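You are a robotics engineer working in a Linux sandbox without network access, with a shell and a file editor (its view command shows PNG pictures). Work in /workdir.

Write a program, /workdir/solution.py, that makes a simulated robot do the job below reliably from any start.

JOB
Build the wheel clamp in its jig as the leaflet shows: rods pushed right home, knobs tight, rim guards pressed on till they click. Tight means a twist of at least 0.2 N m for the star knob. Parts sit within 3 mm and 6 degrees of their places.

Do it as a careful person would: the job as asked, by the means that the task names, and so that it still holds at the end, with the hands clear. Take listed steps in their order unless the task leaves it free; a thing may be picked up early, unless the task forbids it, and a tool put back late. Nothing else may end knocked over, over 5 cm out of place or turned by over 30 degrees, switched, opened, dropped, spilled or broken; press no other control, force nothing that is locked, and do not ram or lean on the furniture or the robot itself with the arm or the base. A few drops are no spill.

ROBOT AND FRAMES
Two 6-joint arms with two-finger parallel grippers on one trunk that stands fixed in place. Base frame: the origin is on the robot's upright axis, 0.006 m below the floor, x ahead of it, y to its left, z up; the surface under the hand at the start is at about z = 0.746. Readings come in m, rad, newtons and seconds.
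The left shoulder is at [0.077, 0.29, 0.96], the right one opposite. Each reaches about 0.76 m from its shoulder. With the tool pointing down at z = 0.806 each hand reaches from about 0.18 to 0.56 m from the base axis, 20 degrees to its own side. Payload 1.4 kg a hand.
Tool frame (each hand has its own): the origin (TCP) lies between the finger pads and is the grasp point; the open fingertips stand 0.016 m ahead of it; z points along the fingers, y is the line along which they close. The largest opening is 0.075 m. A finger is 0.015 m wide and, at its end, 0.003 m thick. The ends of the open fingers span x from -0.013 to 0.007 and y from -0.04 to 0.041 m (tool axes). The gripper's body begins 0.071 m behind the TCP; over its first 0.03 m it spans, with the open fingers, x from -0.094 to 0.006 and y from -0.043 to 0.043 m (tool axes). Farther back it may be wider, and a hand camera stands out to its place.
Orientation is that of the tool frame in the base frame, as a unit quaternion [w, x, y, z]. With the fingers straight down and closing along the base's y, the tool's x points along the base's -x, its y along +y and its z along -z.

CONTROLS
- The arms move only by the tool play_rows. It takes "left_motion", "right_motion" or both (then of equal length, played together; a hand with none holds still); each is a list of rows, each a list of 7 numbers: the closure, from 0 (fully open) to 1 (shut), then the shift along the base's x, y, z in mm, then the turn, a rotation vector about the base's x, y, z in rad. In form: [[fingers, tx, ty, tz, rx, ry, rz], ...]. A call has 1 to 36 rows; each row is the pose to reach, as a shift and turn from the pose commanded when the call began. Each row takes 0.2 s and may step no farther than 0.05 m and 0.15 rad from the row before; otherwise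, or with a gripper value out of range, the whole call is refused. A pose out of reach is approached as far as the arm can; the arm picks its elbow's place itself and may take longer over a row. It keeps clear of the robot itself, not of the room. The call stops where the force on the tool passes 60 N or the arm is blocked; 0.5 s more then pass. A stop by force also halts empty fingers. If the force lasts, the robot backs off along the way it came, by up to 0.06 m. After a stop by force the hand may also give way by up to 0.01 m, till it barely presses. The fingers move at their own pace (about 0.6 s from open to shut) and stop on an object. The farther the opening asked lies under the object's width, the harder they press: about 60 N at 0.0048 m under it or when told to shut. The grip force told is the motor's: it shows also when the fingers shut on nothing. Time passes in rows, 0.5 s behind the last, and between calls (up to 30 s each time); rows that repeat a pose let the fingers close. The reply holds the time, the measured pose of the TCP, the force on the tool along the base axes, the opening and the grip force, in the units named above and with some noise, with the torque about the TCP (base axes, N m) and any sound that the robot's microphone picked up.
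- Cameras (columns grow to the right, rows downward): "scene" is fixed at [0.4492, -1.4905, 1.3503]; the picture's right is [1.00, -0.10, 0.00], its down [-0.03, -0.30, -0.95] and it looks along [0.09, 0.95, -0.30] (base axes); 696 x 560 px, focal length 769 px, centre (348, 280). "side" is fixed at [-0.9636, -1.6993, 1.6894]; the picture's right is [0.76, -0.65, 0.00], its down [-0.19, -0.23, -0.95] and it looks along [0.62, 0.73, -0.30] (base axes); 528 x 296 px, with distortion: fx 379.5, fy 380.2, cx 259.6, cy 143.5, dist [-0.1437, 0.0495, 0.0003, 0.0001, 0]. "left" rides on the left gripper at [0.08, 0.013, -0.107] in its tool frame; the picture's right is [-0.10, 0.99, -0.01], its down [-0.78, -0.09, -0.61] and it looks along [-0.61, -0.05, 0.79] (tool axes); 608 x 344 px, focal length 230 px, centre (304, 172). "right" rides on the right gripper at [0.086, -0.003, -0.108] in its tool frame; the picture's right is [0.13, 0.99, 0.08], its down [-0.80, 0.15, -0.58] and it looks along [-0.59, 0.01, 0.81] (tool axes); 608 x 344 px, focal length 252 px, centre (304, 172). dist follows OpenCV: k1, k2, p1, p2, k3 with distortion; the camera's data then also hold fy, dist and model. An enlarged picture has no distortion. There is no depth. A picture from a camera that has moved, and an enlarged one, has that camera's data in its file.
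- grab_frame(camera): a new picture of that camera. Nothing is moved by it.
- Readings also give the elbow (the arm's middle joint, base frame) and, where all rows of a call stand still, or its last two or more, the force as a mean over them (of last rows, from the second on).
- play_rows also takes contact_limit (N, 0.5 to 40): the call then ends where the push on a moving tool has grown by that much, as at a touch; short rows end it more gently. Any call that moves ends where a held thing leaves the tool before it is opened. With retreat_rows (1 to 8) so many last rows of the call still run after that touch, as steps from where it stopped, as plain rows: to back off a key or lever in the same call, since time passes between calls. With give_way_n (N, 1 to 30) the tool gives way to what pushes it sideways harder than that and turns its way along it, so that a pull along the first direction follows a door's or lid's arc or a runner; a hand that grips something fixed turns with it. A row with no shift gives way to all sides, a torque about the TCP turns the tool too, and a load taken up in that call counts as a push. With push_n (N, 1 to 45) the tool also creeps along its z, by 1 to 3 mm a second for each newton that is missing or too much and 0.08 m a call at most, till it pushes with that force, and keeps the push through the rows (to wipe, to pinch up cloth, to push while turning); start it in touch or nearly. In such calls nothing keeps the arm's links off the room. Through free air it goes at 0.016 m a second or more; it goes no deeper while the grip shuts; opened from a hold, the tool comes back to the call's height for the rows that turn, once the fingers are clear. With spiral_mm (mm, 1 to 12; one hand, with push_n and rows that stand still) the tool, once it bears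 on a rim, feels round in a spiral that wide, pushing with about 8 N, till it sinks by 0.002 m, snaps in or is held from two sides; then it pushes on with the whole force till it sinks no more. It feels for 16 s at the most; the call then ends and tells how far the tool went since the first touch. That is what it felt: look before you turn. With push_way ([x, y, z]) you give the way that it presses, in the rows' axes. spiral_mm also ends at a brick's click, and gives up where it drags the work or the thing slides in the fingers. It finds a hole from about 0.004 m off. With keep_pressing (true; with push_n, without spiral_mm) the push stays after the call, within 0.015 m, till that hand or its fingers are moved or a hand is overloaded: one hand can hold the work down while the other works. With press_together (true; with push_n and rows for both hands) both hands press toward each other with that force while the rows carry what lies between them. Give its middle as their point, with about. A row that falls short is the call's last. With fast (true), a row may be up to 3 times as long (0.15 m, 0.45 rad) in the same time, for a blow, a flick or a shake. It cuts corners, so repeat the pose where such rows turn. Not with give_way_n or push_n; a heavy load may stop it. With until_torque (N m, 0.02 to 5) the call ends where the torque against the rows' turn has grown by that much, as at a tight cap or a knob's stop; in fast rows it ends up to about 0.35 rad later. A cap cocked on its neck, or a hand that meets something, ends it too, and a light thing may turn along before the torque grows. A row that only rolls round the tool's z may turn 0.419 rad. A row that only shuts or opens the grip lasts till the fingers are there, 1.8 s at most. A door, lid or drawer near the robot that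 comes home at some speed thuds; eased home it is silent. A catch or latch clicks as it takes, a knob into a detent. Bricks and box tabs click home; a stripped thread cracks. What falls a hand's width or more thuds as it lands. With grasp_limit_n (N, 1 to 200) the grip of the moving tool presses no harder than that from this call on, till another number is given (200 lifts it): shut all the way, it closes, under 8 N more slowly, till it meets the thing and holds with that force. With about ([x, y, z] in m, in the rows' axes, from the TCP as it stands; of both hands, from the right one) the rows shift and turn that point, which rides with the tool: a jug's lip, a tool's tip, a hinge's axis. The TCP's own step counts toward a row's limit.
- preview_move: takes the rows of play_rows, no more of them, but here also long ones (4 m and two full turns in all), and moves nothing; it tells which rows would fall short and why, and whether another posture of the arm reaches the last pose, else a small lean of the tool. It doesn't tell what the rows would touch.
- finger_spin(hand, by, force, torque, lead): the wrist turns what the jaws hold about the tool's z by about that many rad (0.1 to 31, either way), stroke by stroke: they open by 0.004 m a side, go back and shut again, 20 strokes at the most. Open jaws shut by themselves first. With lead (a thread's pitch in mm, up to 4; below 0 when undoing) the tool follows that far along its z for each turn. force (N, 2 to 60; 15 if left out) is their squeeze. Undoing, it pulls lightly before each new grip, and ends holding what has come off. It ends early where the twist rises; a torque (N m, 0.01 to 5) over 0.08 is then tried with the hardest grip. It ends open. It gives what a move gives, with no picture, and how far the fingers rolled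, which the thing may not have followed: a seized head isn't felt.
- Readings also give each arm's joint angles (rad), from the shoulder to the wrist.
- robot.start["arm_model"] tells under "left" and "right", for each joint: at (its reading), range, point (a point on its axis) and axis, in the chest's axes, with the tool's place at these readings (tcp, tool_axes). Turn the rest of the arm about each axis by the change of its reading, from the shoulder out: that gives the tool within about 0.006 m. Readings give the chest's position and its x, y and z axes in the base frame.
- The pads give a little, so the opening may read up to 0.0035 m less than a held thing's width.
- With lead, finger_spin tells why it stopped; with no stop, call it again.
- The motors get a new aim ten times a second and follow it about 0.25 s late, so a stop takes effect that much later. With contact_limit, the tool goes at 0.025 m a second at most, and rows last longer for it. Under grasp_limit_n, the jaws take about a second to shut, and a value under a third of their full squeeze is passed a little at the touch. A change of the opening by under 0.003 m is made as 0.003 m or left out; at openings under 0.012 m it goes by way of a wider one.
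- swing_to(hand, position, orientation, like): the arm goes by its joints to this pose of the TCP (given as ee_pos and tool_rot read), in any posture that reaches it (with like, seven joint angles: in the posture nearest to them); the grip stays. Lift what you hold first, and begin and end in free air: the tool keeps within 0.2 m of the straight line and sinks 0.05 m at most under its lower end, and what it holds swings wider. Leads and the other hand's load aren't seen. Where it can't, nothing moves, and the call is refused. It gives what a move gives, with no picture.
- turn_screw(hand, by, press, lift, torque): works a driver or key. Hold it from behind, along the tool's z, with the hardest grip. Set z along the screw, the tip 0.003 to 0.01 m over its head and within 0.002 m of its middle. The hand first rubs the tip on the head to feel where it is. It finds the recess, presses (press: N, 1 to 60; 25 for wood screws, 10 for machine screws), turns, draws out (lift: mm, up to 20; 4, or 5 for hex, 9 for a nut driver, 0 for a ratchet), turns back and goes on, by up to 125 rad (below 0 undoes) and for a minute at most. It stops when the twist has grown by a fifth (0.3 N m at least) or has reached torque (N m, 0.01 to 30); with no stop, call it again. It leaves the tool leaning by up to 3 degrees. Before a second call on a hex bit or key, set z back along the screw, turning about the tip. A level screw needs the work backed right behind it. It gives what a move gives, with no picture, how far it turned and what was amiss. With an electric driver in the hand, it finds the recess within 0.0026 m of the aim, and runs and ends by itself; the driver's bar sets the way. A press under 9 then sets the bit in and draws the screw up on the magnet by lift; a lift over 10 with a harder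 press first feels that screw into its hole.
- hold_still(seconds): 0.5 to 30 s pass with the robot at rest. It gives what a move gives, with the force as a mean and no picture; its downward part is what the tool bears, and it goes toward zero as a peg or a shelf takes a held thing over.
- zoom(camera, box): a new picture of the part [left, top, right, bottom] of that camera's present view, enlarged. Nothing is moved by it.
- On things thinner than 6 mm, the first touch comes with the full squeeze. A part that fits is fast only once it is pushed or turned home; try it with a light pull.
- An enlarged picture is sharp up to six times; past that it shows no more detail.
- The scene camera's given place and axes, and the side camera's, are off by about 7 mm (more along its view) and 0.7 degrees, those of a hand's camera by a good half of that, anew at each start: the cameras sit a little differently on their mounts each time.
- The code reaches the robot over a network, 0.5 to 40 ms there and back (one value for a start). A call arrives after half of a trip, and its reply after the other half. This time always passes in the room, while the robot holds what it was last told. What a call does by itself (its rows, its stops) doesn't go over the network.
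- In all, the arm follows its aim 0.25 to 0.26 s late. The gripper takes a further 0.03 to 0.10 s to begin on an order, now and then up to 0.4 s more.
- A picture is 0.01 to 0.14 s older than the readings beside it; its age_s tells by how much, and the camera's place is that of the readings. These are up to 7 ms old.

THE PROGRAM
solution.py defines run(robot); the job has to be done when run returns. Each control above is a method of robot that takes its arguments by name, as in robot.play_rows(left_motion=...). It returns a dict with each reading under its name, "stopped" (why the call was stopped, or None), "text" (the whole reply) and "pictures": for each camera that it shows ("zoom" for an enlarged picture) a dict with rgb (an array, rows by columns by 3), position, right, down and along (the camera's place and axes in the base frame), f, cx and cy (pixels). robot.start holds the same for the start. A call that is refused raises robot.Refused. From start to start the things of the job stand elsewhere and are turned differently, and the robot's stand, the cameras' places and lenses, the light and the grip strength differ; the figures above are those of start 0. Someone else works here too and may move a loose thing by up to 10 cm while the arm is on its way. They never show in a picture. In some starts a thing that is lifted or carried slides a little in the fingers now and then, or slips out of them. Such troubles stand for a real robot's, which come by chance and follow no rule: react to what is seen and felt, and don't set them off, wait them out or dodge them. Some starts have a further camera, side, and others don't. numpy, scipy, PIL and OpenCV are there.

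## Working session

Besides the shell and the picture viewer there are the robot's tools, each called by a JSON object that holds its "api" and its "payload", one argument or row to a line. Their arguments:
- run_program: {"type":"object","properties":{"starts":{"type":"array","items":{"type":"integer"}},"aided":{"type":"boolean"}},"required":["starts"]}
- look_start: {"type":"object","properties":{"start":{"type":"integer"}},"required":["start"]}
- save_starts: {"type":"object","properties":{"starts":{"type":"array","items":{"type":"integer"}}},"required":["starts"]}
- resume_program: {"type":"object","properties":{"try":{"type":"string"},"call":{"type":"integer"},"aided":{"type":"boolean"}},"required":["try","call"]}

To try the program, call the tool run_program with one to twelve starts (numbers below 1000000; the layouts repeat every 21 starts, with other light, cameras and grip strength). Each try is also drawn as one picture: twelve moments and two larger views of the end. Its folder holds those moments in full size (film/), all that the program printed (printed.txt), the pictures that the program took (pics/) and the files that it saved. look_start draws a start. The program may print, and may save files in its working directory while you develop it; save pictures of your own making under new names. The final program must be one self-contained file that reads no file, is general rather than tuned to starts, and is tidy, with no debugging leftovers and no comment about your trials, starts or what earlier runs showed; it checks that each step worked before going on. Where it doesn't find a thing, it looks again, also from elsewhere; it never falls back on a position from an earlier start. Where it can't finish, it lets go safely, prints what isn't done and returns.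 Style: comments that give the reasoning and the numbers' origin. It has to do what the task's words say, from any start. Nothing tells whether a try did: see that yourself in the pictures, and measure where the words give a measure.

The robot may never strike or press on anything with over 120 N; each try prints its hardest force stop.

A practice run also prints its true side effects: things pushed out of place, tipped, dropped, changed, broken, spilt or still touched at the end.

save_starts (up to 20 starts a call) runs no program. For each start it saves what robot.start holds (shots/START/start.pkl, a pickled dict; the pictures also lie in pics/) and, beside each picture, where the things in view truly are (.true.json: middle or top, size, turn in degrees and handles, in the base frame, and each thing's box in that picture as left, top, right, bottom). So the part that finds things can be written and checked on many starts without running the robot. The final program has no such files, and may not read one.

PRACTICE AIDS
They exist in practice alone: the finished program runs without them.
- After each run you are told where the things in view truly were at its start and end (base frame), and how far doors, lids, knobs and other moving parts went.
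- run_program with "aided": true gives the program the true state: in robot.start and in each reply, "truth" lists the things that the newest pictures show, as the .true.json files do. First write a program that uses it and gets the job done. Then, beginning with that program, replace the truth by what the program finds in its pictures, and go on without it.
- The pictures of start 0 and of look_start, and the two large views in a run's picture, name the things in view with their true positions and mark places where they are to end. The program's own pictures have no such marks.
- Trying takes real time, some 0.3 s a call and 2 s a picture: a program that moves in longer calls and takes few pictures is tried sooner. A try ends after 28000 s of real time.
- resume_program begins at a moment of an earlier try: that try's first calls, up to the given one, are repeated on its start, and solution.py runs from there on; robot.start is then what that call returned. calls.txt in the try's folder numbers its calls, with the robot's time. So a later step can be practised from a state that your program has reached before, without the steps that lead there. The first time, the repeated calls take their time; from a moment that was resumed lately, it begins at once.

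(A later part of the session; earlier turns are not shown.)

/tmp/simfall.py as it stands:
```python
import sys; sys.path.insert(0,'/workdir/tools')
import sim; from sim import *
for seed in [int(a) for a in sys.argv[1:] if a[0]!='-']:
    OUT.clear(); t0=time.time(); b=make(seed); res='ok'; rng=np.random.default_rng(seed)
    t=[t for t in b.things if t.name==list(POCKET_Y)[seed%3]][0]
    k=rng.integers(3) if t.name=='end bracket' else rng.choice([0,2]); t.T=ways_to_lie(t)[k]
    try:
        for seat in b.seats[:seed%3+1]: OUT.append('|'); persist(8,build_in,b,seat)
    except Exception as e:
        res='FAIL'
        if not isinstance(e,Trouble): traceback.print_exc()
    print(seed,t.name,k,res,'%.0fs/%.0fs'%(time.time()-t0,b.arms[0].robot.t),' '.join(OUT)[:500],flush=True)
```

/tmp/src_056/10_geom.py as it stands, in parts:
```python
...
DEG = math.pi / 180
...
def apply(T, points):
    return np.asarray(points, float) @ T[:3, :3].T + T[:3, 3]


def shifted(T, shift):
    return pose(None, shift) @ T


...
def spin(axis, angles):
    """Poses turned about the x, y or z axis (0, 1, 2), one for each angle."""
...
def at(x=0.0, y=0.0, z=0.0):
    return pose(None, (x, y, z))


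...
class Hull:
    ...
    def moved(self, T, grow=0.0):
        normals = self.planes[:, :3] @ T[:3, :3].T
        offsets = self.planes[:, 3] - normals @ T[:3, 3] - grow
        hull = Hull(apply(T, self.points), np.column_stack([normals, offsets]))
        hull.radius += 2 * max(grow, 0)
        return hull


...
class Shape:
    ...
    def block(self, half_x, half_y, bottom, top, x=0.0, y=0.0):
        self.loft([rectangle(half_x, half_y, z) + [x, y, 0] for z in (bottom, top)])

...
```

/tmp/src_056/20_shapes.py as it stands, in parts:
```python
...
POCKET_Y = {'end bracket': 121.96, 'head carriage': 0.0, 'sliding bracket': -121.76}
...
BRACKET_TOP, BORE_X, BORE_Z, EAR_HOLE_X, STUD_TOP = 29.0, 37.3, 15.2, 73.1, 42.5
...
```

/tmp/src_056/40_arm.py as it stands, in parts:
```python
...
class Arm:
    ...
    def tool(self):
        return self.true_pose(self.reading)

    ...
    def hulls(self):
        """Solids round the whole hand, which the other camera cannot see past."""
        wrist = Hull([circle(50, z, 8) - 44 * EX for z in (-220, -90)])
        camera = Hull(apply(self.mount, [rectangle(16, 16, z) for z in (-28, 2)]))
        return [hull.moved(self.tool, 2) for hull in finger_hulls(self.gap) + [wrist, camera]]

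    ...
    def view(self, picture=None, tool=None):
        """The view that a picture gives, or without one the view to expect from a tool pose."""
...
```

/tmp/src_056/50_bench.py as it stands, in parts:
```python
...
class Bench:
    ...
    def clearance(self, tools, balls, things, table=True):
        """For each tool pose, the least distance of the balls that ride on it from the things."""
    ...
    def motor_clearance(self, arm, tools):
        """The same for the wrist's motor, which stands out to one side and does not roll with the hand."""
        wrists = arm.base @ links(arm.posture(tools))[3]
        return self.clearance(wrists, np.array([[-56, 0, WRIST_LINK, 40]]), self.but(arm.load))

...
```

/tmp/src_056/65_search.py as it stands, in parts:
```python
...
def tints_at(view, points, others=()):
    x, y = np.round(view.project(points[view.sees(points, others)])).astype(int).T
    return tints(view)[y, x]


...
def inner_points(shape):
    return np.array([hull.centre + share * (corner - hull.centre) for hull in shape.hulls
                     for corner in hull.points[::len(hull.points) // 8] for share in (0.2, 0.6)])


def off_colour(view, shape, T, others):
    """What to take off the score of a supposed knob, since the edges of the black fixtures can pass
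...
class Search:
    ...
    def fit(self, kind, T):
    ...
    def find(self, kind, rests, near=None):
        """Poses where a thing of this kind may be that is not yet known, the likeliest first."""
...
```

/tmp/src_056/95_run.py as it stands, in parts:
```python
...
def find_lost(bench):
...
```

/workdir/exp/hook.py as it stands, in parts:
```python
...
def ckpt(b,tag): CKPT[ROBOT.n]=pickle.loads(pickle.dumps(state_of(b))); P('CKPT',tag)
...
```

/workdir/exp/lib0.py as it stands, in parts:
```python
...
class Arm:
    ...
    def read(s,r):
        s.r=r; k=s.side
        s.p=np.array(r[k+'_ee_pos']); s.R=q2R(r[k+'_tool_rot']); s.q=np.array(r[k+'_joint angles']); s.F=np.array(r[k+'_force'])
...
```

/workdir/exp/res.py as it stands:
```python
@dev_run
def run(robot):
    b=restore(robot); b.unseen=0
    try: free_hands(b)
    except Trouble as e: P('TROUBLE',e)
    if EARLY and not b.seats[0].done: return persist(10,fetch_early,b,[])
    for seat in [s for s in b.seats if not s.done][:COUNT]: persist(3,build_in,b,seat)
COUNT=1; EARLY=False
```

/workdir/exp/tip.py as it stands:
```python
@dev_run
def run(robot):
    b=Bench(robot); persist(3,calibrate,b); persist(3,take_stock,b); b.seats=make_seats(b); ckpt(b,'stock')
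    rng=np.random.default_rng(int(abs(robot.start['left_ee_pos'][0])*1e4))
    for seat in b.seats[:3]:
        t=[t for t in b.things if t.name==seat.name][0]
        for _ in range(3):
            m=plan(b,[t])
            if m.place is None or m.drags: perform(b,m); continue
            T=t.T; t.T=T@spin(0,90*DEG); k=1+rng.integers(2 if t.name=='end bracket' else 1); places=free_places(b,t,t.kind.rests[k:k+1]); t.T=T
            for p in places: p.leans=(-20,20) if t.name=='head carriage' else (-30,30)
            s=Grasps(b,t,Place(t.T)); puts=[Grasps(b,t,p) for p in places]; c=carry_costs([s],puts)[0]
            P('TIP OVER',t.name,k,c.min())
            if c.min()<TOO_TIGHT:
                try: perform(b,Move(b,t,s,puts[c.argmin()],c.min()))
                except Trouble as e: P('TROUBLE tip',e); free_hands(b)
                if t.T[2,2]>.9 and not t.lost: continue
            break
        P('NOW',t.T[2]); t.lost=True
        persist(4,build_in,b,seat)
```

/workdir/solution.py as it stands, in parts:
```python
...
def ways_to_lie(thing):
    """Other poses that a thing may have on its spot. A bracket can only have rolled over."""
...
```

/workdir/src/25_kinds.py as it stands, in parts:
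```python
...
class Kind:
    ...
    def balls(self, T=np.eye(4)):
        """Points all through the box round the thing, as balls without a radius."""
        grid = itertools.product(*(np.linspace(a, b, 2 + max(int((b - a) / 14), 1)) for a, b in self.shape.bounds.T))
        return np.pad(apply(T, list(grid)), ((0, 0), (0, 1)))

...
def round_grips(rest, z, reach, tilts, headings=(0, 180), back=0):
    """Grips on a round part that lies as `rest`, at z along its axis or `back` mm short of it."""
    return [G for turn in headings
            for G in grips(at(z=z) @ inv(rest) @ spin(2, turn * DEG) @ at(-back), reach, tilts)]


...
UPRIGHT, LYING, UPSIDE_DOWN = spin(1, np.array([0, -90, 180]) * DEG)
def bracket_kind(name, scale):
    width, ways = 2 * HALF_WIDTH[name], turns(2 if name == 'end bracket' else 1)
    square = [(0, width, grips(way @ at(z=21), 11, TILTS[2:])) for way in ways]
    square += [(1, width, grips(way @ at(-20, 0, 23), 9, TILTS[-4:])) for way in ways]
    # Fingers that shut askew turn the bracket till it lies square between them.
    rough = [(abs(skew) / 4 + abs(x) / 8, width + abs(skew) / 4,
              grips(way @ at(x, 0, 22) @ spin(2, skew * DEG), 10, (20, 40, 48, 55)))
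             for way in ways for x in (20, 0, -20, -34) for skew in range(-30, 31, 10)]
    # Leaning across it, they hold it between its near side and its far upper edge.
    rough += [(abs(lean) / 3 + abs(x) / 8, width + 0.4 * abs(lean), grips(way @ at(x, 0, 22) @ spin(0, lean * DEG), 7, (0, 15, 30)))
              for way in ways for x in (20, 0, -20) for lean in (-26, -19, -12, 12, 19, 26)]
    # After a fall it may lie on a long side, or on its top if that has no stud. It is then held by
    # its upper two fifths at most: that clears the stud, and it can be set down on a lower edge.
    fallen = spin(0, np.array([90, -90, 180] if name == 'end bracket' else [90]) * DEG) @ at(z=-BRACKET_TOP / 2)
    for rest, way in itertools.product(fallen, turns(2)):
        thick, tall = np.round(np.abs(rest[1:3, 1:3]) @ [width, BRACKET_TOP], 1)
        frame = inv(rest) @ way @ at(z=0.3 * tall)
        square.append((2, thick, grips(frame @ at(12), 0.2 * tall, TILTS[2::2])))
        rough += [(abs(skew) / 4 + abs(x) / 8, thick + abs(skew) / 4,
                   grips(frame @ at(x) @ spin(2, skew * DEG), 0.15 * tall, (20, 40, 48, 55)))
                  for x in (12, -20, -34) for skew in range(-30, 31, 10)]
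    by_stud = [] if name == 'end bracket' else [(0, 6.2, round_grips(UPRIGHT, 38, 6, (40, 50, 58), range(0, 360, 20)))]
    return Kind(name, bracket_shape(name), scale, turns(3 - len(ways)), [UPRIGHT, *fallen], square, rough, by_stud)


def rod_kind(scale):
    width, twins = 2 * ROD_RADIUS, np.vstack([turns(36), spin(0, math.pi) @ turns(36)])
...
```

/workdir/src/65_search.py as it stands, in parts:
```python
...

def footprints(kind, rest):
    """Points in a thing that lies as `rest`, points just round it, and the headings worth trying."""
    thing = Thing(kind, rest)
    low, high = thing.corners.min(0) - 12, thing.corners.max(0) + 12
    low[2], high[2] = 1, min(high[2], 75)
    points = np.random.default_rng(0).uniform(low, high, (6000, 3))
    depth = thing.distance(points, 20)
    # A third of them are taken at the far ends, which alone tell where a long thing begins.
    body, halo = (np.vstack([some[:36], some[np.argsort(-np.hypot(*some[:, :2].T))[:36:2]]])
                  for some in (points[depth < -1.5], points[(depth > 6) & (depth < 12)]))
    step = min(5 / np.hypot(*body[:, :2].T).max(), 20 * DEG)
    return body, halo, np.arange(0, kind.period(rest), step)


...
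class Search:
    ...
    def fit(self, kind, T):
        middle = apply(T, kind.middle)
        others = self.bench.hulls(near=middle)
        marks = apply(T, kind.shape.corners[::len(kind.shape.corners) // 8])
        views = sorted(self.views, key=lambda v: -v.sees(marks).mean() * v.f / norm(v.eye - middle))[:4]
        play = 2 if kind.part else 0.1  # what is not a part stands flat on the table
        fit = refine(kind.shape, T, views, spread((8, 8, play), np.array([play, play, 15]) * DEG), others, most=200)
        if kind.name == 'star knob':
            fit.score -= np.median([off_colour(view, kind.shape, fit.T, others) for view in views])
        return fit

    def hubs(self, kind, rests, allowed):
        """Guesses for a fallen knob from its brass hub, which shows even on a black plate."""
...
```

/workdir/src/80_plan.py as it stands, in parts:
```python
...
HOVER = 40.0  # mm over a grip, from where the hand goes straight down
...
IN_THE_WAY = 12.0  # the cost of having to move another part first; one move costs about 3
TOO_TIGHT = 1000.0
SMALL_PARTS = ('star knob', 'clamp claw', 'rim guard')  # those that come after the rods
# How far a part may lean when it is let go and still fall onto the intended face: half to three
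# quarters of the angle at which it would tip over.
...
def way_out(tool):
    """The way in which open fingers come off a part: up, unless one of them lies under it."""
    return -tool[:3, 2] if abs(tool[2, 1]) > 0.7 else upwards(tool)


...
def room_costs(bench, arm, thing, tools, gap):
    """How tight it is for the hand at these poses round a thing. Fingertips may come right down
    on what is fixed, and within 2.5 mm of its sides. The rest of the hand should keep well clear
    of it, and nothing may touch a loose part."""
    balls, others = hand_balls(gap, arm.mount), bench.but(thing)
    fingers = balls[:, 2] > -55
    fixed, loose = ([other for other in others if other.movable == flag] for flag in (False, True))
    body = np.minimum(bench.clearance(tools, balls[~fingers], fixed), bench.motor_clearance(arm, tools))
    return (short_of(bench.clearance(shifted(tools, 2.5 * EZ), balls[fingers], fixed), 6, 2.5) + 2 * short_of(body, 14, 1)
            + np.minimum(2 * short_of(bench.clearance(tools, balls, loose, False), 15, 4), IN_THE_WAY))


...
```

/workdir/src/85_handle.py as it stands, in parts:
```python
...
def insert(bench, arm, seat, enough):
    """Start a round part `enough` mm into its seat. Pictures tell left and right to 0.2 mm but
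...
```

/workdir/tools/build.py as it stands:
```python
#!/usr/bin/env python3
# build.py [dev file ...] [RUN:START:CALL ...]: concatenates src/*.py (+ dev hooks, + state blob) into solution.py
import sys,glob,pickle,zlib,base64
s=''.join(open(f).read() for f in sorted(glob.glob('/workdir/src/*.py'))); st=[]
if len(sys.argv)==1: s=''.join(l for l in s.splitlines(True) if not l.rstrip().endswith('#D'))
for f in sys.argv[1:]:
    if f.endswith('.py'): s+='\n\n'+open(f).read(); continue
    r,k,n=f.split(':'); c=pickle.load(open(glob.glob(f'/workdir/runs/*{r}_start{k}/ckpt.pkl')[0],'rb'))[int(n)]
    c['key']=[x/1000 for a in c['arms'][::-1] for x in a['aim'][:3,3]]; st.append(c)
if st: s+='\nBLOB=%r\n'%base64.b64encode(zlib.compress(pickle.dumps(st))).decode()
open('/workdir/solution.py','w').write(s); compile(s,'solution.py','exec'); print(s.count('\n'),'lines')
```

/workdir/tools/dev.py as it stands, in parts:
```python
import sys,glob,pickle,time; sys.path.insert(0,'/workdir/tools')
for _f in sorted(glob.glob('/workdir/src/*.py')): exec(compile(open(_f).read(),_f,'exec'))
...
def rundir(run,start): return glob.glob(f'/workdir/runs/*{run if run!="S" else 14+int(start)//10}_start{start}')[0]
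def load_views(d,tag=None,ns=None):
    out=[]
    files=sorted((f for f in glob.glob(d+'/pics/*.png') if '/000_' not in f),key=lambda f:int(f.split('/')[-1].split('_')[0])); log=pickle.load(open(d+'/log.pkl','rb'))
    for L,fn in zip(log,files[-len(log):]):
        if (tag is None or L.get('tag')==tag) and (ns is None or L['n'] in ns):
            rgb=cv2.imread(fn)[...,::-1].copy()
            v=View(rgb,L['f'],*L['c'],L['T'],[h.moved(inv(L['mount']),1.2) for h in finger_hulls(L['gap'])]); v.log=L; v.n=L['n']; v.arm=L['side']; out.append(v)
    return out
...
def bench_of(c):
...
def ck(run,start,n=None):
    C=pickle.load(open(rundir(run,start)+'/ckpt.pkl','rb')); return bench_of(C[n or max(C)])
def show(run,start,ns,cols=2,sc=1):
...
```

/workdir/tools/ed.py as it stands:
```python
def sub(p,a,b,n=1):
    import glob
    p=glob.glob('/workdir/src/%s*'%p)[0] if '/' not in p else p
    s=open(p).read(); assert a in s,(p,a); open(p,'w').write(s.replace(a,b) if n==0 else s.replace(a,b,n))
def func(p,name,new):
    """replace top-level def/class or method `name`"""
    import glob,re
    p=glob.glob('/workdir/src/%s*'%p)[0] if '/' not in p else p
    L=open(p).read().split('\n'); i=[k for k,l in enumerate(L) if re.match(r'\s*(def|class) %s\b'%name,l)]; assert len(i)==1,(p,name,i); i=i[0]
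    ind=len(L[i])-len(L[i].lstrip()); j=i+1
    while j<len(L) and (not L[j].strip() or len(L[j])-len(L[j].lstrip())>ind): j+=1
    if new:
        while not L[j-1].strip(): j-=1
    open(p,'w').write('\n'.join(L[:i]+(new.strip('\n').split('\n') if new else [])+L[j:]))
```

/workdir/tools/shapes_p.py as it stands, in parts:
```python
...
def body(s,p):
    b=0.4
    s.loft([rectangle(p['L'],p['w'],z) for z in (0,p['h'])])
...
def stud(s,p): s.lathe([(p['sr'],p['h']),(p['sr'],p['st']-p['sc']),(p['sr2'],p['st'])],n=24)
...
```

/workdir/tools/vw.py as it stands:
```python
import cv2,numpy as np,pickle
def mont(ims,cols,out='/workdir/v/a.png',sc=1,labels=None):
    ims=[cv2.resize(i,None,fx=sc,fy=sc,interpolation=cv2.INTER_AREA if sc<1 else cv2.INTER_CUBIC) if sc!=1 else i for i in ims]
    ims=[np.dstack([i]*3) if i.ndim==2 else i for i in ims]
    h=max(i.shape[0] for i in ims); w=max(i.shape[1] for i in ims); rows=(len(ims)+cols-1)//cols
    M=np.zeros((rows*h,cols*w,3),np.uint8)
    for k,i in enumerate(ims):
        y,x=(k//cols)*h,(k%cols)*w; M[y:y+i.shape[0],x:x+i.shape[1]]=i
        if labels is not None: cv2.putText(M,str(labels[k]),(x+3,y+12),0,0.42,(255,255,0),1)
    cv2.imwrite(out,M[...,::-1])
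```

```bash
cd /workdir && sed -i 's/p.leans=(-20,20)/p.leans=(-26,26)/' exp/tip.py && python3 - <<'E'
s=open('exp/tip.py').read()
s=s.replace("                if t.T[2,2]>.9","                find_lost(b); t=[t for t in b.things if t.name==seat.name][0]\n                if t.T[2,2]>.9").replace("; t.lost=True","")
open('exp/tip.py','w').write(s)
s=open('/tmp/simfall.py').read()
s=s.replace("for seed in","""def ways_to_lie(t):
    foot=lambda T: np.r_[apply(T,t.kind.middle)[:2],apply(T,t.shape.corners)[:,2].min()]
    return [shifted(T,foot(t.T)-foot(T)) for T in t.T@spin(0,np.array([90,180,270])*DEG)]
for seed in""",1)
open('/tmp/simfall.py','w').write(s)
E
cp /tmp/simfall.py tools/simfall.py; timeout 560 python3 tools/simfall.py $(seq 100 129) | cut -c1-230; python3 tools/build.py exp/hook.py exp/tip.py
```

```text
100 head carriage 2 ok 3s/78s | brL4 | caL14+ caL4
101 sliding bracket 0 ok 5s/183s | brL13+ brL6 | caL4 | brL4~ brL16+ brL5
102 end bracket 1 ok 17s/155s | clL4+ brL2271~[658. 163.] brL27+[590. 350.] brL15+ brL3
103 head carriage 2 ok 4s/134s | brL5~ brL7+ brL4 | caL14+ caL4
104 sliding bracket 2 ok 6s/140s | clL3+ brL5 | caL5 | brL21+ (moved) brL21+ brL10
105 end bracket 0 ok 4s/71s | brL22+ brL5
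106 head carriage 2 ok 2s/86s | brL4 | caL15+ caL5
107 sliding bracket 0 ok 3s/131s | brL7 | caL4 | brL19+ brL9+ brR6
108 end bracket 0 ok 7s/85s | caL5+ brL21+ brL3
109 head carriage 2 ok 4s/110s | brL7+ brL3 | caL15+ caL4
110 sliding bracket 2 ok 5s/144s | brL3 | caL3 | brL5~ brL16+ brL5
111 end bracket 1 ok 16s/99s | brL30+[660. 164.] brL15+ brL4
112 head carriage 0 ok 3s/77s | brL3 | caL16+ caL3
113 sliding bracket 0 ok 5s/179s | brL6+ brL3 (moved) brL2~ brL3 | caL3 | brL15+ brL4
114 end bracket 0 ok 4s/61s | brL15+ brL4
115 head carriage 2 ok 3s/121s | brL7+ brL4 | caL15+ caL5
116 sliding bracket 0 ok 3s/119s | brL5 | caL5 | brL16+ !hit jig -1@put_down>look_round>face>park>travel brR3
117 end bracket 0 ok 4s/88s | brL18+ brL6+ brL3
118 head carriage 0 ok 4s/92s | brL9 | caL18+ caR7
119 sliding bracket 0 ok 4s/139s | brL4 | caL5 | brL20+ brL7+ brR4
120 end bracket 0 ok 4s/116s | brL14+ brL3 (moved) brL3 (moved) brL4
121 head carriage 0 ok 4s/137s | brL11+ brL4 | caL14+ caL3 (moved) caL4
122 sliding bracket 2 ok 4s/135s | brL5~ brL3 | caL4 | brL15+ brL4
123 end bracket 0 ok 4s/63s | brL17+ brL3
124 head carriage 2 ok 3s/78s | brL3 | caL14+ caL4
125 sliding bracket 0 ok 4s/149s | brL9+ brL3 | caL3 | brL15+ brL4
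126 end bracket 0 ok 4s/87s | brL21+ brL4 (moved) brL4
127 head carriage 2 ok 3s/81s | brL3 | caL15+ caL4
128 sliding bracket 2 ok 4s/120s | brL11 | caL3 | brL15+ brL4
129 end bracket 1 ok 14s/105s | brL26+[599. 451.] brL14+ brL3
3173 lines
```

{"api": "run_program", "payload": {
  "starts": [0,9,14],
  "aided": true
}}

```text
start 0: the program ran to its end; ended at 1576 s after 1034 calls; force stops 0; side effects: none; picture: runs/058_start0/film.png
truly, at the start (base frame, m): end bracket middle [0.624, 0.329, 0.761], turned 100.0 degrees; head carriage middle [0.361, 0.375, 0.767], turned -129.0 degrees; sliding bracket middle [0.468, 0.47, 0.767], turned 1.0 degrees; guide rod middle [0.321, 0.015, 0.752], turned -178.0 degrees; guide rod middle [0.424, 0.062, 0.752], turned -175.0 degrees; clamp claw middle [0.492, -0.306, 0.776], turned -147.0 degrees; clamp claw middle [0.569, -0.329, 0.776], turned 156.0 degrees; clamp claw middle [0.707, -0.271, 0.776], turned 81.0 degrees; clamp claw middle [0.638, -0.112, 0.776], turned 62.0 degrees; star knob middle [0.568, -0.154, 0.76], turned -154.0 degrees; star knob middle [0.721, -0.175, 0.76], turned -150.0 degrees; rim guard middle [0.479, -0.156, 0.755], turned 150.0 degrees; rim guard middle [0.325, -0.253, 0.755], turned -50.0 degrees; rim guard middle [0.422, -0.455, 0.755], turned 158.0 degrees; rim guard middle [0.407, -0.4, 0.762], turned 31.0 degrees
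truly, at the end (base frame, m): end bracket middle [0.534, 0.2, 0.792], turned -86.0 degrees; head carriage middle [0.404, 0.305, 0.766], turned 132.0 degrees; sliding bracket middle [0.468, 0.47, 0.767], turned 1.0 degrees; guide rod middle [0.321, 0.015, 0.752], turned -178.0 degrees; guide rod middle [0.424, 0.062, 0.752], turned -175.0 degrees; clamp claw middle [0.492, -0.306, 0.776], turned -147.0 degrees; clamp claw middle [0.569, -0.329, 0.776], turned 156.0 degrees; clamp claw middle [0.707, -0.271, 0.776], turned 81.0 degrees; clamp claw middle [0.638, -0.112, 0.776], turned 62.0 degrees; star knob middle [0.568, -0.154, 0.76], turned -154.0 degrees; star knob middle [0.721, -0.175, 0.76], turned -150.0 degrees; rim guard middle [0.479, -0.156, 0.755], turned 150.0 degrees; rim guard middle [0.325, -0.253, 0.755], turned -50.0 degrees; rim guard middle [0.422, -0.455, 0.755], turned 158.0 degrees; rim guard middle [0.407, -0.4, 0.762], turned 31.0 degrees

start 9: the program ran to its end; ended at 1710 s after 1025 calls; force stops 0; side effects: none; picture: runs/058_start9/film.png
truly, at the start (base frame, m): end bracket middle [0.624, 0.384, 0.757], turned 62.0 degrees; head carriage middle [0.375, 0.269, 0.764], turned -45.0 degrees; sliding bracket middle [0.658, 0.209, 0.764], turned -167.0 degrees; guide rod middle [0.315, -0.003, 0.748], turned 180.0 degrees; guide rod middle [0.394, 0.004, 0.762], turned -180.0 degrees; clamp claw middle [0.629, -0.297, 0.773], turned -30.0 degrees; clamp claw middle [0.468, -0.34, 0.773], turned 4.0 degrees; clamp claw middle [0.478, -0.209, 0.773], turned 84.0 degrees; clamp claw middle [0.462, -0.395, 0.773], turned 66.0 degrees; star knob middle [0.679, -0.206, 0.757], turned -110.0 degrees; star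 knob middle [0.532, -0.257, 0.757], turned -139.0 degrees; rim guard middle [0.426, -0.212, 0.751], turned -86.0 degrees; rim guard middle [0.352, -0.373, 0.758], turned 72.0 degrees; rim guard middle [0.317, -0.46, 0.751], turned -79.0 degrees; rim guard middle [0.46, -0.544, 0.751], turned -19.0 degrees
truly, at the end (base frame, m): end bracket middle [0.536, 0.136, 0.79], turned -90.0 degrees; head carriage middle [0.453, 0.25, 0.762], turned 91.0 degrees; sliding bracket middle [0.658, 0.209, 0.764], turned -167.0 degrees; guide rod middle [0.315, -0.003, 0.748], turned 180.0 degrees; guide rod middle [0.394, 0.004, 0.762], turned -180.0 degrees; clamp claw middle [0.629, -0.297, 0.773], turned -30.0 degrees; clamp claw middle [0.468, -0.34, 0.773], turned 4.0 degrees; clamp claw middle [0.478, -0.209, 0.773], turned 84.0 degrees; clamp claw middle [0.462, -0.395, 0.773], turned 66.0 degrees; star knob middle [0.679, -0.206, 0.757], turned -110.0 degrees; star knob middle [0.532, -0.257, 0.757], turned -139.0 degrees; rim guard middle [0.426, -0.212, 0.751], turned -86.0 degrees; rim guard middle [0.352, -0.373, 0.758], turned 72.0 degrees; rim guard middle [0.317, -0.46, 0.751], turned -79.0 degrees; rim guard middle [0.46, -0.544, 0.751], turned -19.0 degrees

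start 14: the program ran to its end; ended at 575 s after 358 calls; force stops 0; side effects: none; picture: runs/058_start14/film.png
truly, at the start (base frame, m): end bracket middle [0.527, 0.324, 0.751], turned -23.0 degrees; head carriage middle [0.314, 0.227, 0.758], turned -77.0 degrees; sliding bracket middle [0.412, 0.396, 0.758], turned 24.0 degrees; guide rod middle [0.238, 0.002, 0.743], turned 1.0 degrees; guide rod middle [0.352, -0.012, 0.743], turned -2.0 degrees; clamp claw middle [0.597, -0.341, 0.767], turned 52.0 degrees; clamp claw middle [0.637, -0.288, 0.767], turned 19.0 degrees; clamp claw middle [0.437, -0.212, 0.767], turned 59.0 degrees; clamp claw middle [0.517, -0.313, 0.767], turned -64.0 degrees; star knob middle [0.3, -0.438, 0.758], turned -140.0 degrees; star knob middle [0.448, -0.386, 0.751], turned 170.0 degrees; rim guard middle [0.284, -0.155, 0.745], turned -131.0 degrees; rim guard middle [0.245, -0.258, 0.745], turned 7.0 degrees; rim guard middle [0.367, -0.194, 0.745], turned -106.0 degrees; rim guard middle [0.4, -0.555, 0.745], turned -117.0 degrees
truly, at the end (base frame, m): end bracket middle [0.458, 0.135, 0.783], turned -88.0 degrees; head carriage middle [0.463, 0.012, 0.79], turned -88.0 degrees; sliding bracket middle [0.466, -0.11, 0.79], turned 92.0 degrees; guide rod middle [0.238, 0.002, 0.743], turned 1.0 degrees; guide rod middle [0.352, -0.012, 0.743], turned -2.0 degrees; clamp claw middle [0.597, -0.341, 0.767], turned 52.0 degrees; clamp claw middle [0.637, -0.288, 0.767], turned 19.0 degrees; clamp claw middle [0.437, -0.212, 0.767], turned 59.0 degrees; clamp claw middle [0.517, -0.313, 0.767], turned -64.0 degrees; star knob middle [0.3, -0.438, 0.758], turned -140.0 degrees; star knob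 middle [0.448, -0.386, 0.751], turned 170.0 degrees; rim guard middle [0.284, -0.155, 0.745], turned -131.0 degrees; rim guard middle [0.245, -0.258, 0.745], turned 7.0 degrees; rim guard middle [0.367, -0.194, 0.745], turned -106.0 degrees; rim guard middle [0.4, -0.555, 0.745], turned -117.0 degrees; leaflet middle [0.704, -0.006, 0.869], turned -107.0 degrees
```

```bash
cd /workdir && for s in 0 9 14; do echo == $s; sed -n '/CKPT stock/,$p' runs/058_start$s/printed.txt | grep "move\|TROUBLE\|TIP\|NOW\|CKPT [^t]" | cut -c1-110; done; sed -n '/TIP OVER head/,$p' runs/058_start9/printed.txt | head -16 | cut -c1-120
```

```text
== 0
[134 238s] CKPT stock
[134 238s] TIP OVER end bracket 2 14.746772434889245
[134 238s] move end bracket [624. 336. 760.] left 14.7 40 67 to [674. 351. 764.]
[168 294s] NOW [  0.    -1.    -0.   761.76]
[168 294s] move end bracket [663. 350. 763.] left 8.8 48 ROUGH
[197 340s] move end bracket [563. 372. 763.] left 17.2 30 64 to [630. 389. 745.]
[226 382s] move end bracket [630. 401. 760.] left 4.5 25 25 to end bracket
[255 412s] CKPT end bracket
[255 412s] TIP OVER head carriage 1 16.602488173595514
[255 412s] move head carriage [360. 377. 766.] left 16.6 40 70 to [636. 326. 770.]
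[288 465s] NOW [  0.     1.     0.   770.19]
[288 465s] move head carriage [630. 335. 770.] left 17.7 30 64 to [380. 270. 745.]
[401 641s] move head carriage [383. 263. 776.] left 5.7 35 20 to head carriage
[476 698s] TROUBLE the head carriage does not go into its pocket
[493 727s] move head carriage [533. 317. 770.] left 16.1 10 61 to [400. 310. 745.]
[696 1048s] TROUBLE a head carriage was not found
[862 1306s] TROUBLE a head carriage was not found
[1034 1576s] TROUBLE a head carriage was not found
== 9
[135 247s] CKPT stock
[135 247s] TIP OVER end bracket 2 14.38043672965277
[135 247s] move end bracket [622. 387. 755.] left 14.4 40 67 to [681. 381. 760.]
[164 297s] NOW [  0.    -1.     0.   760.47]
[164 297s] move end bracket [677. 375. 759.] left 3.3 48 ROUGH
[194 346s] move end bracket [560. 374. 759.] left 14.1 0 60 to [559. 370. 740.]
[222 395s] move end bracket [566. 369. 755.] left 3.6 10 10 to end bracket
[250 427s] CKPT end bracket
[250 427s] TIP OVER head carriage 1 15.96656021192212
[250 427s] move head carriage [370. 271. 762.] left 16.0 40 70 to [450. 298. 766.]
[277 474s] TIP OVER head carriage 1 15.844343705959412
[277 474s] move head carriage [450. 289. 762.] left 15.8 40 70 to [450. 298. 766.]
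[306 521s] NOW [  0.     1.     0.   766.49]
[306 521s] move head carriage [449. 307. 766.] left 14.7 0 60 to [450. 250. 740.]
[523 885s] TROUBLE a head carriage was not found
[684 1142s] TROUBLE a head carriage was not found
[851 1423s] TROUBLE a head carriage was not found
[1025 1710s] TROUBLE a head carriage was not found
== 14
[136 263s] CKPT stock
[136 263s] TIP OVER end bracket 2 15.227150252205483
[136 263s] move end bracket [526. 322. 749.] left 15.2 40 67 to [611. 270. 754.]
[166 317s] NOW [ -0.    -1.     0.   754.23]
[166 317s] move end bracket [600. 284. 753.] left 16.4 30 64 to [569. 319. 735.]
[200 375s] move end bracket [574. 318. 749.] left 3.8 15 15 to end bracket
[231 408s] CKPT end bracket
[231 408s] TIP OVER head carriage 1 inf
[231 408s] NOW [  0.     0.     1.   734.87]
[231 408s] move head carriage [311. 224. 756.] left 3.7 10 10 to head carriage
[261 441s] CKPT head carriage
[261 441s] TIP OVER sliding bracket 1 14.638077498462263
[261 441s] move sliding bracket [410. 395. 756.] left 14.6 40 67 to [401. 379. 752.]
[294 495s] NOW [ -0.     1.     0.   751.56]
[294 495s] move sliding bracket [400. 397. 752.] left 16.8 0 60 to [390. 360. 735.]
[324 541s] move sliding bracket [382. 353. 756.] left 6.1 35 35 to sliding bracket
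[358 575s] CKPT sliding bracket
[250 427s] TIP OVER head carriage 1 15.96656021192212
[250 427s] move head carriage [370. 271. 762.] left 16.0 40 70 to [450. 298. 766.]
[252 433s]   locate head carriage 0.51 389 [ 1.38 -1.87  1.36 -0.    0.   -0.25] dz 1.4 [-3.7 -0.3 -0.2]
[255 436s]   locate head carriage 0.44 385 [ 0.03  0.02  0.25 -0.    0.   -0.  ] dz 1.6 [-3.6 -0.3  0.1]
[257 438s]   locate head carriage 0.45 363 [ 0.2   0.55  0.78 -0.    0.   -0.03] dz 2.4 [-3.4  0.3  0.9]
[261 443s]   hold 0.55 309 [-0.31 -0.07 -0.67 -0.52  0.48  0.2 ] gap 51.9
[263 449s]   hold 0.53 310 [-0.21 -0.23  0.48 -0.27 -0.03 -0.16] gap 51.9
[264 451s]     lower above 10.0 behind -9.7 [-1.5 -0.3 -2.8] [-0.97  3.29]
[265 452s]     lower above 5.5 behind -4.3 [-1.   0.  -0.2] [0.03 1.39]
[266 454s]     lower above 5.1 behind 0.4 [-0.7  0.1  2.6] [-0.97  0.39]
[267 455s]     lower above 4.7 behind 5.0 [-1.   0.3  4.9] [-1.27 -1.61]
[277 474s]   locate head carriage 0.69 393 [-0.56  1.25  2.86 -0.2  -0.66  0.26] dz 1.3 [-3.7  1.3 -0.2]
[277 474s] TIP OVER head carriage 1 15.844343705959412
[277 474s] move head carriage [450. 289. 762.] left 15.8 40 70 to [450. 298. 766.]
[279 481s]   locate head carriage 0.53 390 [-0.26 -0.81  1.13 -0.    0.   -0.18] dz 1.1 [-3.8  0.6 -0.4]
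[282 484s]   locate head carriage 0.47 385 [-0.86  0.79 -0.11  0.   -0.    0.07] dz 1.0 [-4.7  1.4 -0.5]
```

```bash
cd /workdir && tools/show 058 9 300-332 3 0.6; tools/lg 058 9 300 335 | cut -c1-120
```

```text
[306] locate head carriage 0.53 394 [-1.73 -0.17 4.16 -0.26 -0.35 0.23] dz 2.6 [-2.4 -13.7 1.1]
[306] NOW [0. 1. 0. 766.49]
[306] move head carriage [449. 307. 766.] left 14.7 0 60 to [450. 250. 740.]
[308] locate head carriage 0.49 347 [-1.57 0.5 2.37 0. 0. 0.15] dz 2.4 [-2.7 -13. 0.9]
[310] locate head carriage 0.49 347 [0.01 1.39 0. 0. -0. -0.12] dz 2.4 [-2.8 -11.7 0.9]
[313] locate head carriage 0.47 340 [-0.55 0.22 0.53 -0. -0. 0.08] dz 2.9 [-3.3 -11.4 1.4]
[317] hold 0.47 245 [-0.47 0.09 -1.42 0.69 -0.16 -0.34] gap 30.8
[319] hold 0.50 243 [-0.05 -0.24 0.06 -0.4 -0.06 0.08] gap 30.8
[320] lower above 10.1 behind -7.1 [-1.1 -0.2 -2.6] [1.63 4.38]
[321] lower above 6.0 behind -1.3 [-3.6 -1.5 1.5] [-0.17 2.48]
[322] lower above 5.5 behind 4.2 [-0.2 -0.9 2.1] [-0.57 -0.62]
[323] lower above 5.0 behind 5.5 [-4. -0.7 2.9] [0.03 -1.92]
[333] locate head carriage 0.38 388 [-10.79 -2.5 22.24 4.29 0.55 0.33] dz 0.0 [-11.4 -2.6 25.4]
[335] locate head carriage 0.33 389 [30.94 2. -15.21 -7.52 -0.74 -0.14] dz 5.7 [19.2 2.3 10. ]
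```

View /workdir/v/a.png

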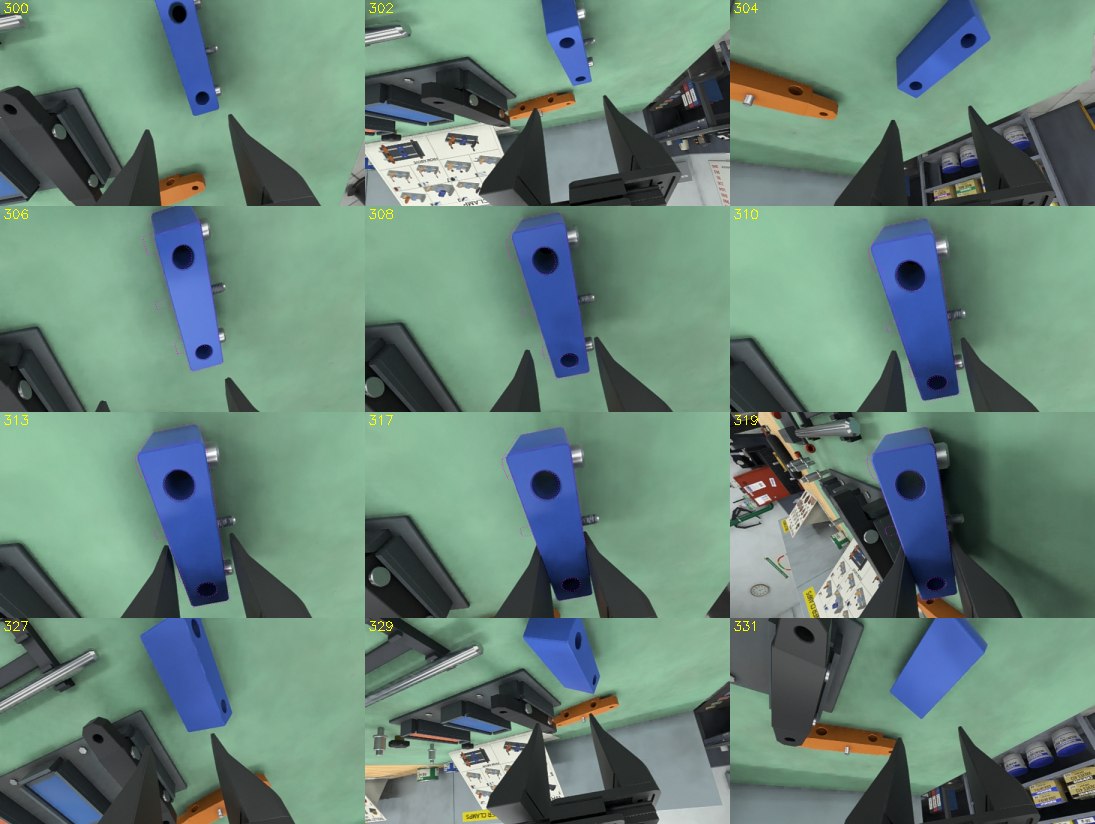

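```bash
cd /workdir && python3 - <<'E'
import sys; sys.path.insert(0,'tools')
from ed import *
sub('25_','''    # After a fall it may lie on a long side, or on its top if that has no stud. It is then held by
    # its upper two fifths at most: that clears the stud, and it can be set down on a lower edge.
    fallen = spin(0, np.array([90, -90, 180] if name == 'end bracket' else [90]) * DEG) @ at(z=-BRACKET_TOP / 2)
''','''    # After a fall it may lie on a long side or on its top. It is then held by its upper two fifths
    # at most: that clears the stud, and it can be set down on a lower edge.
    fallen = spin(0, np.array([90, -90][:len(ways)] + [180]) * DEG) @ at(z=-BRACKET_TOP / 2)
''')
sub('25_','''    by_stud = [] if name == 'end bracket' else [(0, 6.2, round_grips(UPRIGHT, 38, 6, (40, 50, 58), range(0, 360, 20)))]
''','''    by_stud = []
    if name != 'end bracket':
        by_stud = [(0, 6.2, round_grips(UPRIGHT, 38, 6, (40, 50, 58), range(0, 360, 20)))]
        fallen[-1] = spin(0, -math.atan2(STUD_TOP - BRACKET_TOP, width / 2 - 2.6)) @ fallen[-1]  # propped on its stud
''')
sub('80_','abs(tool[2, 1]) > 0.7','abs(tool[2, 1]) > math.sin(28 * DEG)')
sub('65_','''def footprints(''','''def steel_share(view, shape, T):
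    """How much of a supposed carriage's pins shows as steel: its block looks the same either way up."""
    mat, to_grey = view.arm.palette
    pins = [point for point in inner_points(shape) if point[2] > shape.hulls[0].points[:, 2].max()]
    light, green, warmth = (tints_at(view, apply(T, pins)) - mat).T
    return ((green < -to_grey) & (light > -0.5) & (np.abs(warmth) < 0.5)).sum() / len(pins)


def footprints(''')
sub('65_','''            fit.score -= np.median([off_colour(view, kind.shape, fit.T, others) for view in views])
''','''            fit.score -= np.median([off_colour(view, kind.shape, fit.T, others) for view in views])
        if kind.name == 'head carriage':
            fit.score *= 1 + np.mean([steel_share(view, kind.shape, fit.T) for view in views])
''')
E
cat > /tmp/d.py <<'E'
import sys; sys.path.insert(0,'/workdir/tools')
import dev; from dev import *
def test(run,s,name,ns):
    d=rundir(run,s); C=pickle.load(open(d+'/ckpt.pkl','rb')); b=bench_of(C[max(k for k in C if k<ns[0])])
    V=load_views(d,ns=ns)
    for v in V: v.arm=b.arms[v.arm=='left']
    near=V[-1].log['fits'][-1][1][:3,3]; V=V[:-1]
    b.things=[t for t in b.things if t.name!=name]; S=Search(b,V); k=b.kinds[name]
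    out=[]
    for r in k.rests:
        t=next(S.find(k,[r],near),None); out.append(t.merit if t else 0)
    t=next(S.find(k,k.rests,near)); F=t.T@at(z=29*b.scale)@spin(0,math.pi)
    print(run,s,ns[-1],name[:5],len(V),np.round(out,2),t.T[2,:3],'%.2f flip %.2f'%(S.fit(k,t.T).score,S.fit(k,F).score),*([np.array([steel_share(v,k.shape,T) for v in V]) for T in (t.T,F)] if name[0]=='h' else []))
for run,s in (('057',4),('057',7),('058',0),('058',9),('058',14)):
    log=pickle.load(open(rundir(run,s)+'/log.pkl','rb'))
    for i,L in enumerate(log):
        if L['n']>150 and L['fits'] and L['fits'][-1][0] in POCKET_Y and all(not M['fits'] for M in log[i-3:i]) and log[i-4]['fits'] and L['n']<560:
            test(run,s,L['fits'][-1][0],[M['n'] for M in log[i-3:i+1]])
E
timeout 570 python3 /tmp/d.py
```

```text
057 4 173 end b 3 [0.84 1.3  1.25 0.94] [-0.01  1.    0.  ] 0.51 flip 0.38
057 4 243 head  3 [2.3  0.92 0.99] [ 0.01 -0.01  1.  ] 1.18 flip 0.76 [1.   0.96 0.96] [0.28 0.   0.  ]
057 4 308 slidi 3 [0.92 1.26 0.91] [-0.    1.   -0.02] 0.46 flip 0.38
057 7 170 end b 3 [0.83 1.19 1.29 0.97] [ 0. -1. -0.] 0.52 flip 0.35
057 7 288 head  3 [1.94 0.76 1.01] [0. 0. 1.] 0.95 flip 0.61 [0.44 0.89 0.71] [0.01 0.   0.  ]
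057 7 337 slidi 3 [1.39 0.89 0.81] [ 0. -0.  1.] 0.55 flip 0.43
058 0 168 end b 3 [0.84 1.2  1.2  1.  ] [-0.    1.   -0.01] 0.47 flip 0.38
058 0 197 end b 3 [0.   1.11 1.17 0.87] [ 0.   -1.    0.02] 0.51 flip 0.30
058 0 226 end b 3 [1.18 0.8  0.79 0.95] [-0.    0.01  1.  ] 0.49 flip 0.35
058 0 288 head  3 [0.  1.3 0.8] [0.01 1.   0.  ] 0.51 flip 0.51 [0. 0. 0.] [0.09 0.19 0.03]
058 0 319 head  3 [0.8  0.82 1.5 ] [ 0.    0.5  -0.87] 0.62 flip 0.43 [0. 0. 0.] [0. 0. 0.]
058 0 493 head  3 [0.   1.28 0.81] [ 0.    1.   -0.02] 0.45 flip 0.60 [0. 0. 0.] [0.26 0.11 0.  ]
058 0 522 head  3 [0.8  0.   1.37] [-0.01  0.5  -0.87] 0.52 flip 0.39 [0. 0. 0.] [0.   0.01 0.  ]
058 9 164 end b 3 [0.88 1.14 1.21 0.89] [-0.01 -1.    0.01] 0.46 flip 0.34
058 9 194 end b 3 [1.   1.29 1.35 0.97] [-0.   -1.    0.02] 0.53 flip 0.34
058 9 222 end b 3 [1.17 0.97 0.97 1.04] [ 0.   -0.01  1.  ] 0.39 flip 0.37
058 9 277 head  3 [2.15 0.   1.37] [-0.01  0.    1.  ] 1.11 flip 0.76 [0.98 0.84 0.98] [0.25 0.04 0.  ]
058 9 306 head  3 [0.72 1.31 0.95] [-0.01  1.   -0.01] 0.48 flip 0.65 [0.07 0.22 0.  ] [0.53 0.45 0.  ]
058 9 333 head  3 [0.87 0.76 1.6 ] [ 0.    0.5  -0.87] 0.68 flip 0.46 [0. 0. 0.] [0.   0.06 0.  ]
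058 14 166 end b 3 [0.92 1.26 1.3  1.  ] [-0.   -1.    0.01] 0.50 flip 0.35
058 14 200 end b 3 [1.3  0.87 0.82 1.17] [-0. -0.  1.] 0.49 flip 0.43
058 14 294 slidi 3 [0.88 1.44 0.86] [0.   1.   0.01] 0.55 flip 0.42
058 14 324 slidi 3 [1.33 0.95 0.86] [ 0.   -0.02  1.  ] 0.47 flip 0.40
```

```bash
cd /workdir && python3 - <<'E'
import sys; sys.path.insert(0,'tools')
from ed import *
func('65_','steel_share','''
def steel_seen(view, shape, T):
    """At how many points the pins of a supposed carriage show grey, and neither blue nor green."""
    (mat, to_grey), block = view.arm.palette, shape.hulls[0]
    pins = [point for point in inner_points(shape) if point[2] > block.points[:, 2].max()]
    light, green, warmth = (tints_at(view, apply(T, pins), [block.moved(T)]) - mat).T
    return ((green < -to_grey) & (light > -1) & (np.abs(warmth) < 0.5)).sum()
''')
sub('65_','''        if kind.name == 'head carriage':
            fit.score *= 1 + np.mean([steel_share(view, kind.shape, fit.T) for view in views])
''','''        if kind.name == 'head carriage' and abs(T[2, 2]) < 0.3:
            # On its side, only the steel pins tell which face of its block is the top.
            fit.T = max(fit.T, fit.T @ at(z=BRACKET_TOP * self.bench.scale) @ spin(1, math.pi),
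                        key=lambda way: sum(steel_seen(view, kind.shape, way) for view in views))
''')
E
sed -i 's/steel_share/steel_seen/; s/if L\[.n.\]>150 and L\[.fits.\] and L\[.fits.\]\[-1\]\[0\] in POCKET_Y/if L["n"]>150 and L["fits"] and L["fits"][-1][0]=="head carriage"/' /tmp/d.py; timeout 570 python3 /tmp/d.py
sed -i "s/k=rng.integers(3) if t.name=='end bracket' else rng.choice(\[0,2\]); t.T=ways_to_lie(t)\[k\]/k=rng.integers(3); t.T=ways_to_lie(t)[k]/; s/spin(0,np.array(\[90,180,270\])\*DEG)/spin(0,np.array([90*DEG,math.acos(t.kind.rests[-1,2,2]),270*DEG]))/" tools/simfall.py; timeout 400 python3 tools/simfall.py $(seq 130 159) | cut -c1-230; grep -n CKPT runs/058_start{0,9}/printed.txt
```

```text
057 4 243 head  3 [1.43 0.8  0.99] [ 0.01 -0.01  1.  ] 0.60 flip 0.70 [96 92 94] [0 0 0]
057 7 288 head  3 [1.36 0.76 0.97] [0. 0. 1.] 0.56 flip 0.61 [42 87 68] [0 0 0]
058 0 288 head  3 [0.  1.3 0.8] [-0.01  1.   -0.  ] 0.47 flip 0.52 [11 18  3] [0 0 0]
058 0 319 head  3 [0.8  0.82 1.5 ] [ 0.    0.5  -0.87] 0.62 flip 0.43 [0 0 0] [0 0 0]
058 0 493 head  3 [0.   1.28 0.81] [-0.    1.    0.02] 0.53 flip 0.45 [29 15  0] [0 0 0]
058 0 522 head  3 [0.8  0.   1.37] [-0.01  0.5  -0.87] 0.52 flip 0.39 [0 0 0] [0 1 0]
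058 9 277 head  3 [1.35 0.   1.15] [-0.01  0.    1.  ] 0.58 flip 0.69 [96 88 94] [0 0 0]
058 9 306 head  3 [0.72 1.25 0.95] [0.01 1.   0.01] 0.48 flip 0.43 [71 64  0] [ 7 16  8]
058 9 333 head  3 [0.87 0.75 1.6 ] [ 0.    0.5  -0.87] 0.68 flip 0.45 [0 0 0] [0 6 0]
130 head carriage 2 ok 3s/82s | brL3 | caL13+ caL3
131 sliding bracket 1 ok 10s/156s | brL6 | caL6 | brL26+[733. 267.] brR16+ brR3
132 end bracket 2 ok 3s/59s | brL14+ brL3
133 head carriage 1 ok 10s/118s | brL6 | caL22+ caL16+ caL3
134 sliding bracket 2 ok 5s/146s | brL3 | caL3 (moved) caL3 | brL16+ (moved) brL16+ brL6
135 end bracket 1 ok 14s/99s | brL26+[523. 459.] brL14+ brL4
136 head carriage 2 ok 3s/84s | brL7 | caL15+ caL5
137 sliding bracket 1 ok 6s/176s | brL7+ brL3 | caL4 | brR19+ knR6+ brR4
138 end bracket 1 ok 14s/99s | brL31+[645. 347.] brL16+ brL3
139 head carriage 1 ok 11s/129s | brL4 | caL23+ caL16+ caR3
140 sliding bracket 1 ok 9s/158s | brL4 | caL4 | brL26+[469. 474.] brR18+ brR4
141 end bracket 1 ok 23s/181s | brL42+[705. 424.] brL34+[550. 440.] brR21+ brR10+ brL5
142 head carriage 0 ok 4s/143s | brL8~ brL8+ brL3 | caL17+ caL7
143 sliding bracket 2 ok 9s/212s | brL8+ (moved) brL8+ brL3 | caL4 | brL19+ (moved) brL17+ (moved) brL18+ brL6
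144 end bracket 0 ok 4s/65s | brL14+ brL3
145 head carriage 1 ok 9s/248s | brL11+ brL6 (moved) brL3 (moved) brL3+ brL14+ brR6+ brL3 | caL18+ !hit end bracket -6@grasp>travel !hit end bracket -5@grasp>settle>shift caL3
146 sliding bracket 2 ok 4s/159s | brL4 | caL5 | brL5~ brL18+ brL7
147 end bracket 0 ok 4s/64s | brL14+ brL3
148 head carriage 0 ok 3s/84s | brL8 | caL13+ caL3
149 sliding bracket 0 ok 6s/186s | brL8+ brL3 | caL4 | brL7~ brL22+ !hit end bracket -4@put_down>let_go>shift !hit end bracket -1@put_down>look_round>face>travel brL10
150 end bracket 1 ok 15s/89s | brL25+ brL14+ brL3
151 head carriage 2 ok 3s/117s | brL5~ brL5 | caL15+ caR4
152 sliding bracket 2 ok 3s/121s | brL3 (moved) brL3 | caL4 | brL15+ brL4
153 end bracket 2 ok 3s/71s | brL14+ brL3
154 head carriage 0 ok 3s/77s | brL3 | caL13+ caL3
155 sliding bracket 0 ok 5s/184s | brL7+ brL3 | caR5 | brL4~ brL22+ brL10
156 end bracket 2 ok 7s/80s | caL3+ brL21+ brL3
157 head carriage 0 ok 3s/112s | brL7+ brL4 | caL14+ caL4
158 sliding bracket 1 ok 13s/190s | brL5~ brL5 | caL3 | brL23+ brL15+ roL5+ brL4
159 end bracket 2 ok 7s/88s | caL3+ brL16+ brL3
runs/058_start0/printed.txt:16:[134 238s] CKPT stock
runs/058_start0/printed.txt:80:[255 412s] CKPT end bracket
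runs/058_start0/printed.txt:215:[476 698s] CKPT trouble
runs/058_start0/printed.txt:252:[696 1048s] CKPT trouble
runs/058_start0/printed.txt:270:[862 1306s] CKPT trouble
runs/058_start0/printed.txt:291:[1034 1576s] CKPT trouble
runs/058_start9/printed.txt:16:[135 247s] CKPT stock
runs/058_start9/printed.txt:76:[250 427s] CKPT end bracket
runs/058_start9/printed.txt:141:[523 885s] CKPT trouble
runs/058_start9/printed.txt:156:[684 1142s] CKPT trouble
runs/058_start9/printed.txt:174:[851 1423s] CKPT trouble
runs/058_start9/printed.txt:195:[1025 1710s] CKPT trouble
```

```bash
cd /workdir && python3 - <<'E'
import sys; sys.path.insert(0,'tools')
from ed import *
sub('80_','abs(tool[2, 1]) > math.sin(28 * DEG)','abs(tool[2, 1]) > ASLANT')
sub('80_','''TOO_TIGHT = 1000.0
''','''TOO_TIGHT = 1000.0
ASLANT = math.sin(28 * DEG)  # from this lean to the side on, one finger lies under what is held
''')
sub('80_','''bench.motor_clearance(arm, tools))
    return (short_of''','''bench.motor_clearance(arm, tools))
    aslant = np.abs(tools[:, 2, 1]) > ASLANT  # such a hand also needs the room behind it
    body[aslant] = np.minimum(body[aslant], bench.clearance(tools[aslant] @ at(z=-HOVER), balls[~fingers], fixed))
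    return (short_of''')
E
timeout 400 python3 tools/simfall.py 116 145 149 | cut -c1-230; python3 tools/build.py exp/hook.py exp/res.py 058:9:523 058:0:696
```

```text
116 sliding bracket 0 ok 3s/119s | brL5 | caL5 | brL16+ !hit jig -1@put_down>look_round>face>park>travel brR3
145 head carriage 1 ok 18s/292s | brL11+ brL6 (moved) brL3 (moved) brL3+ brL14+ brR6+ brL3 | caL24+ caR17+ caL3
149 sliding bracket 0 ok 6s/183s | brL8+ brL3 | caL4 | brL7~ brL22+ brL10
3180 lines
```

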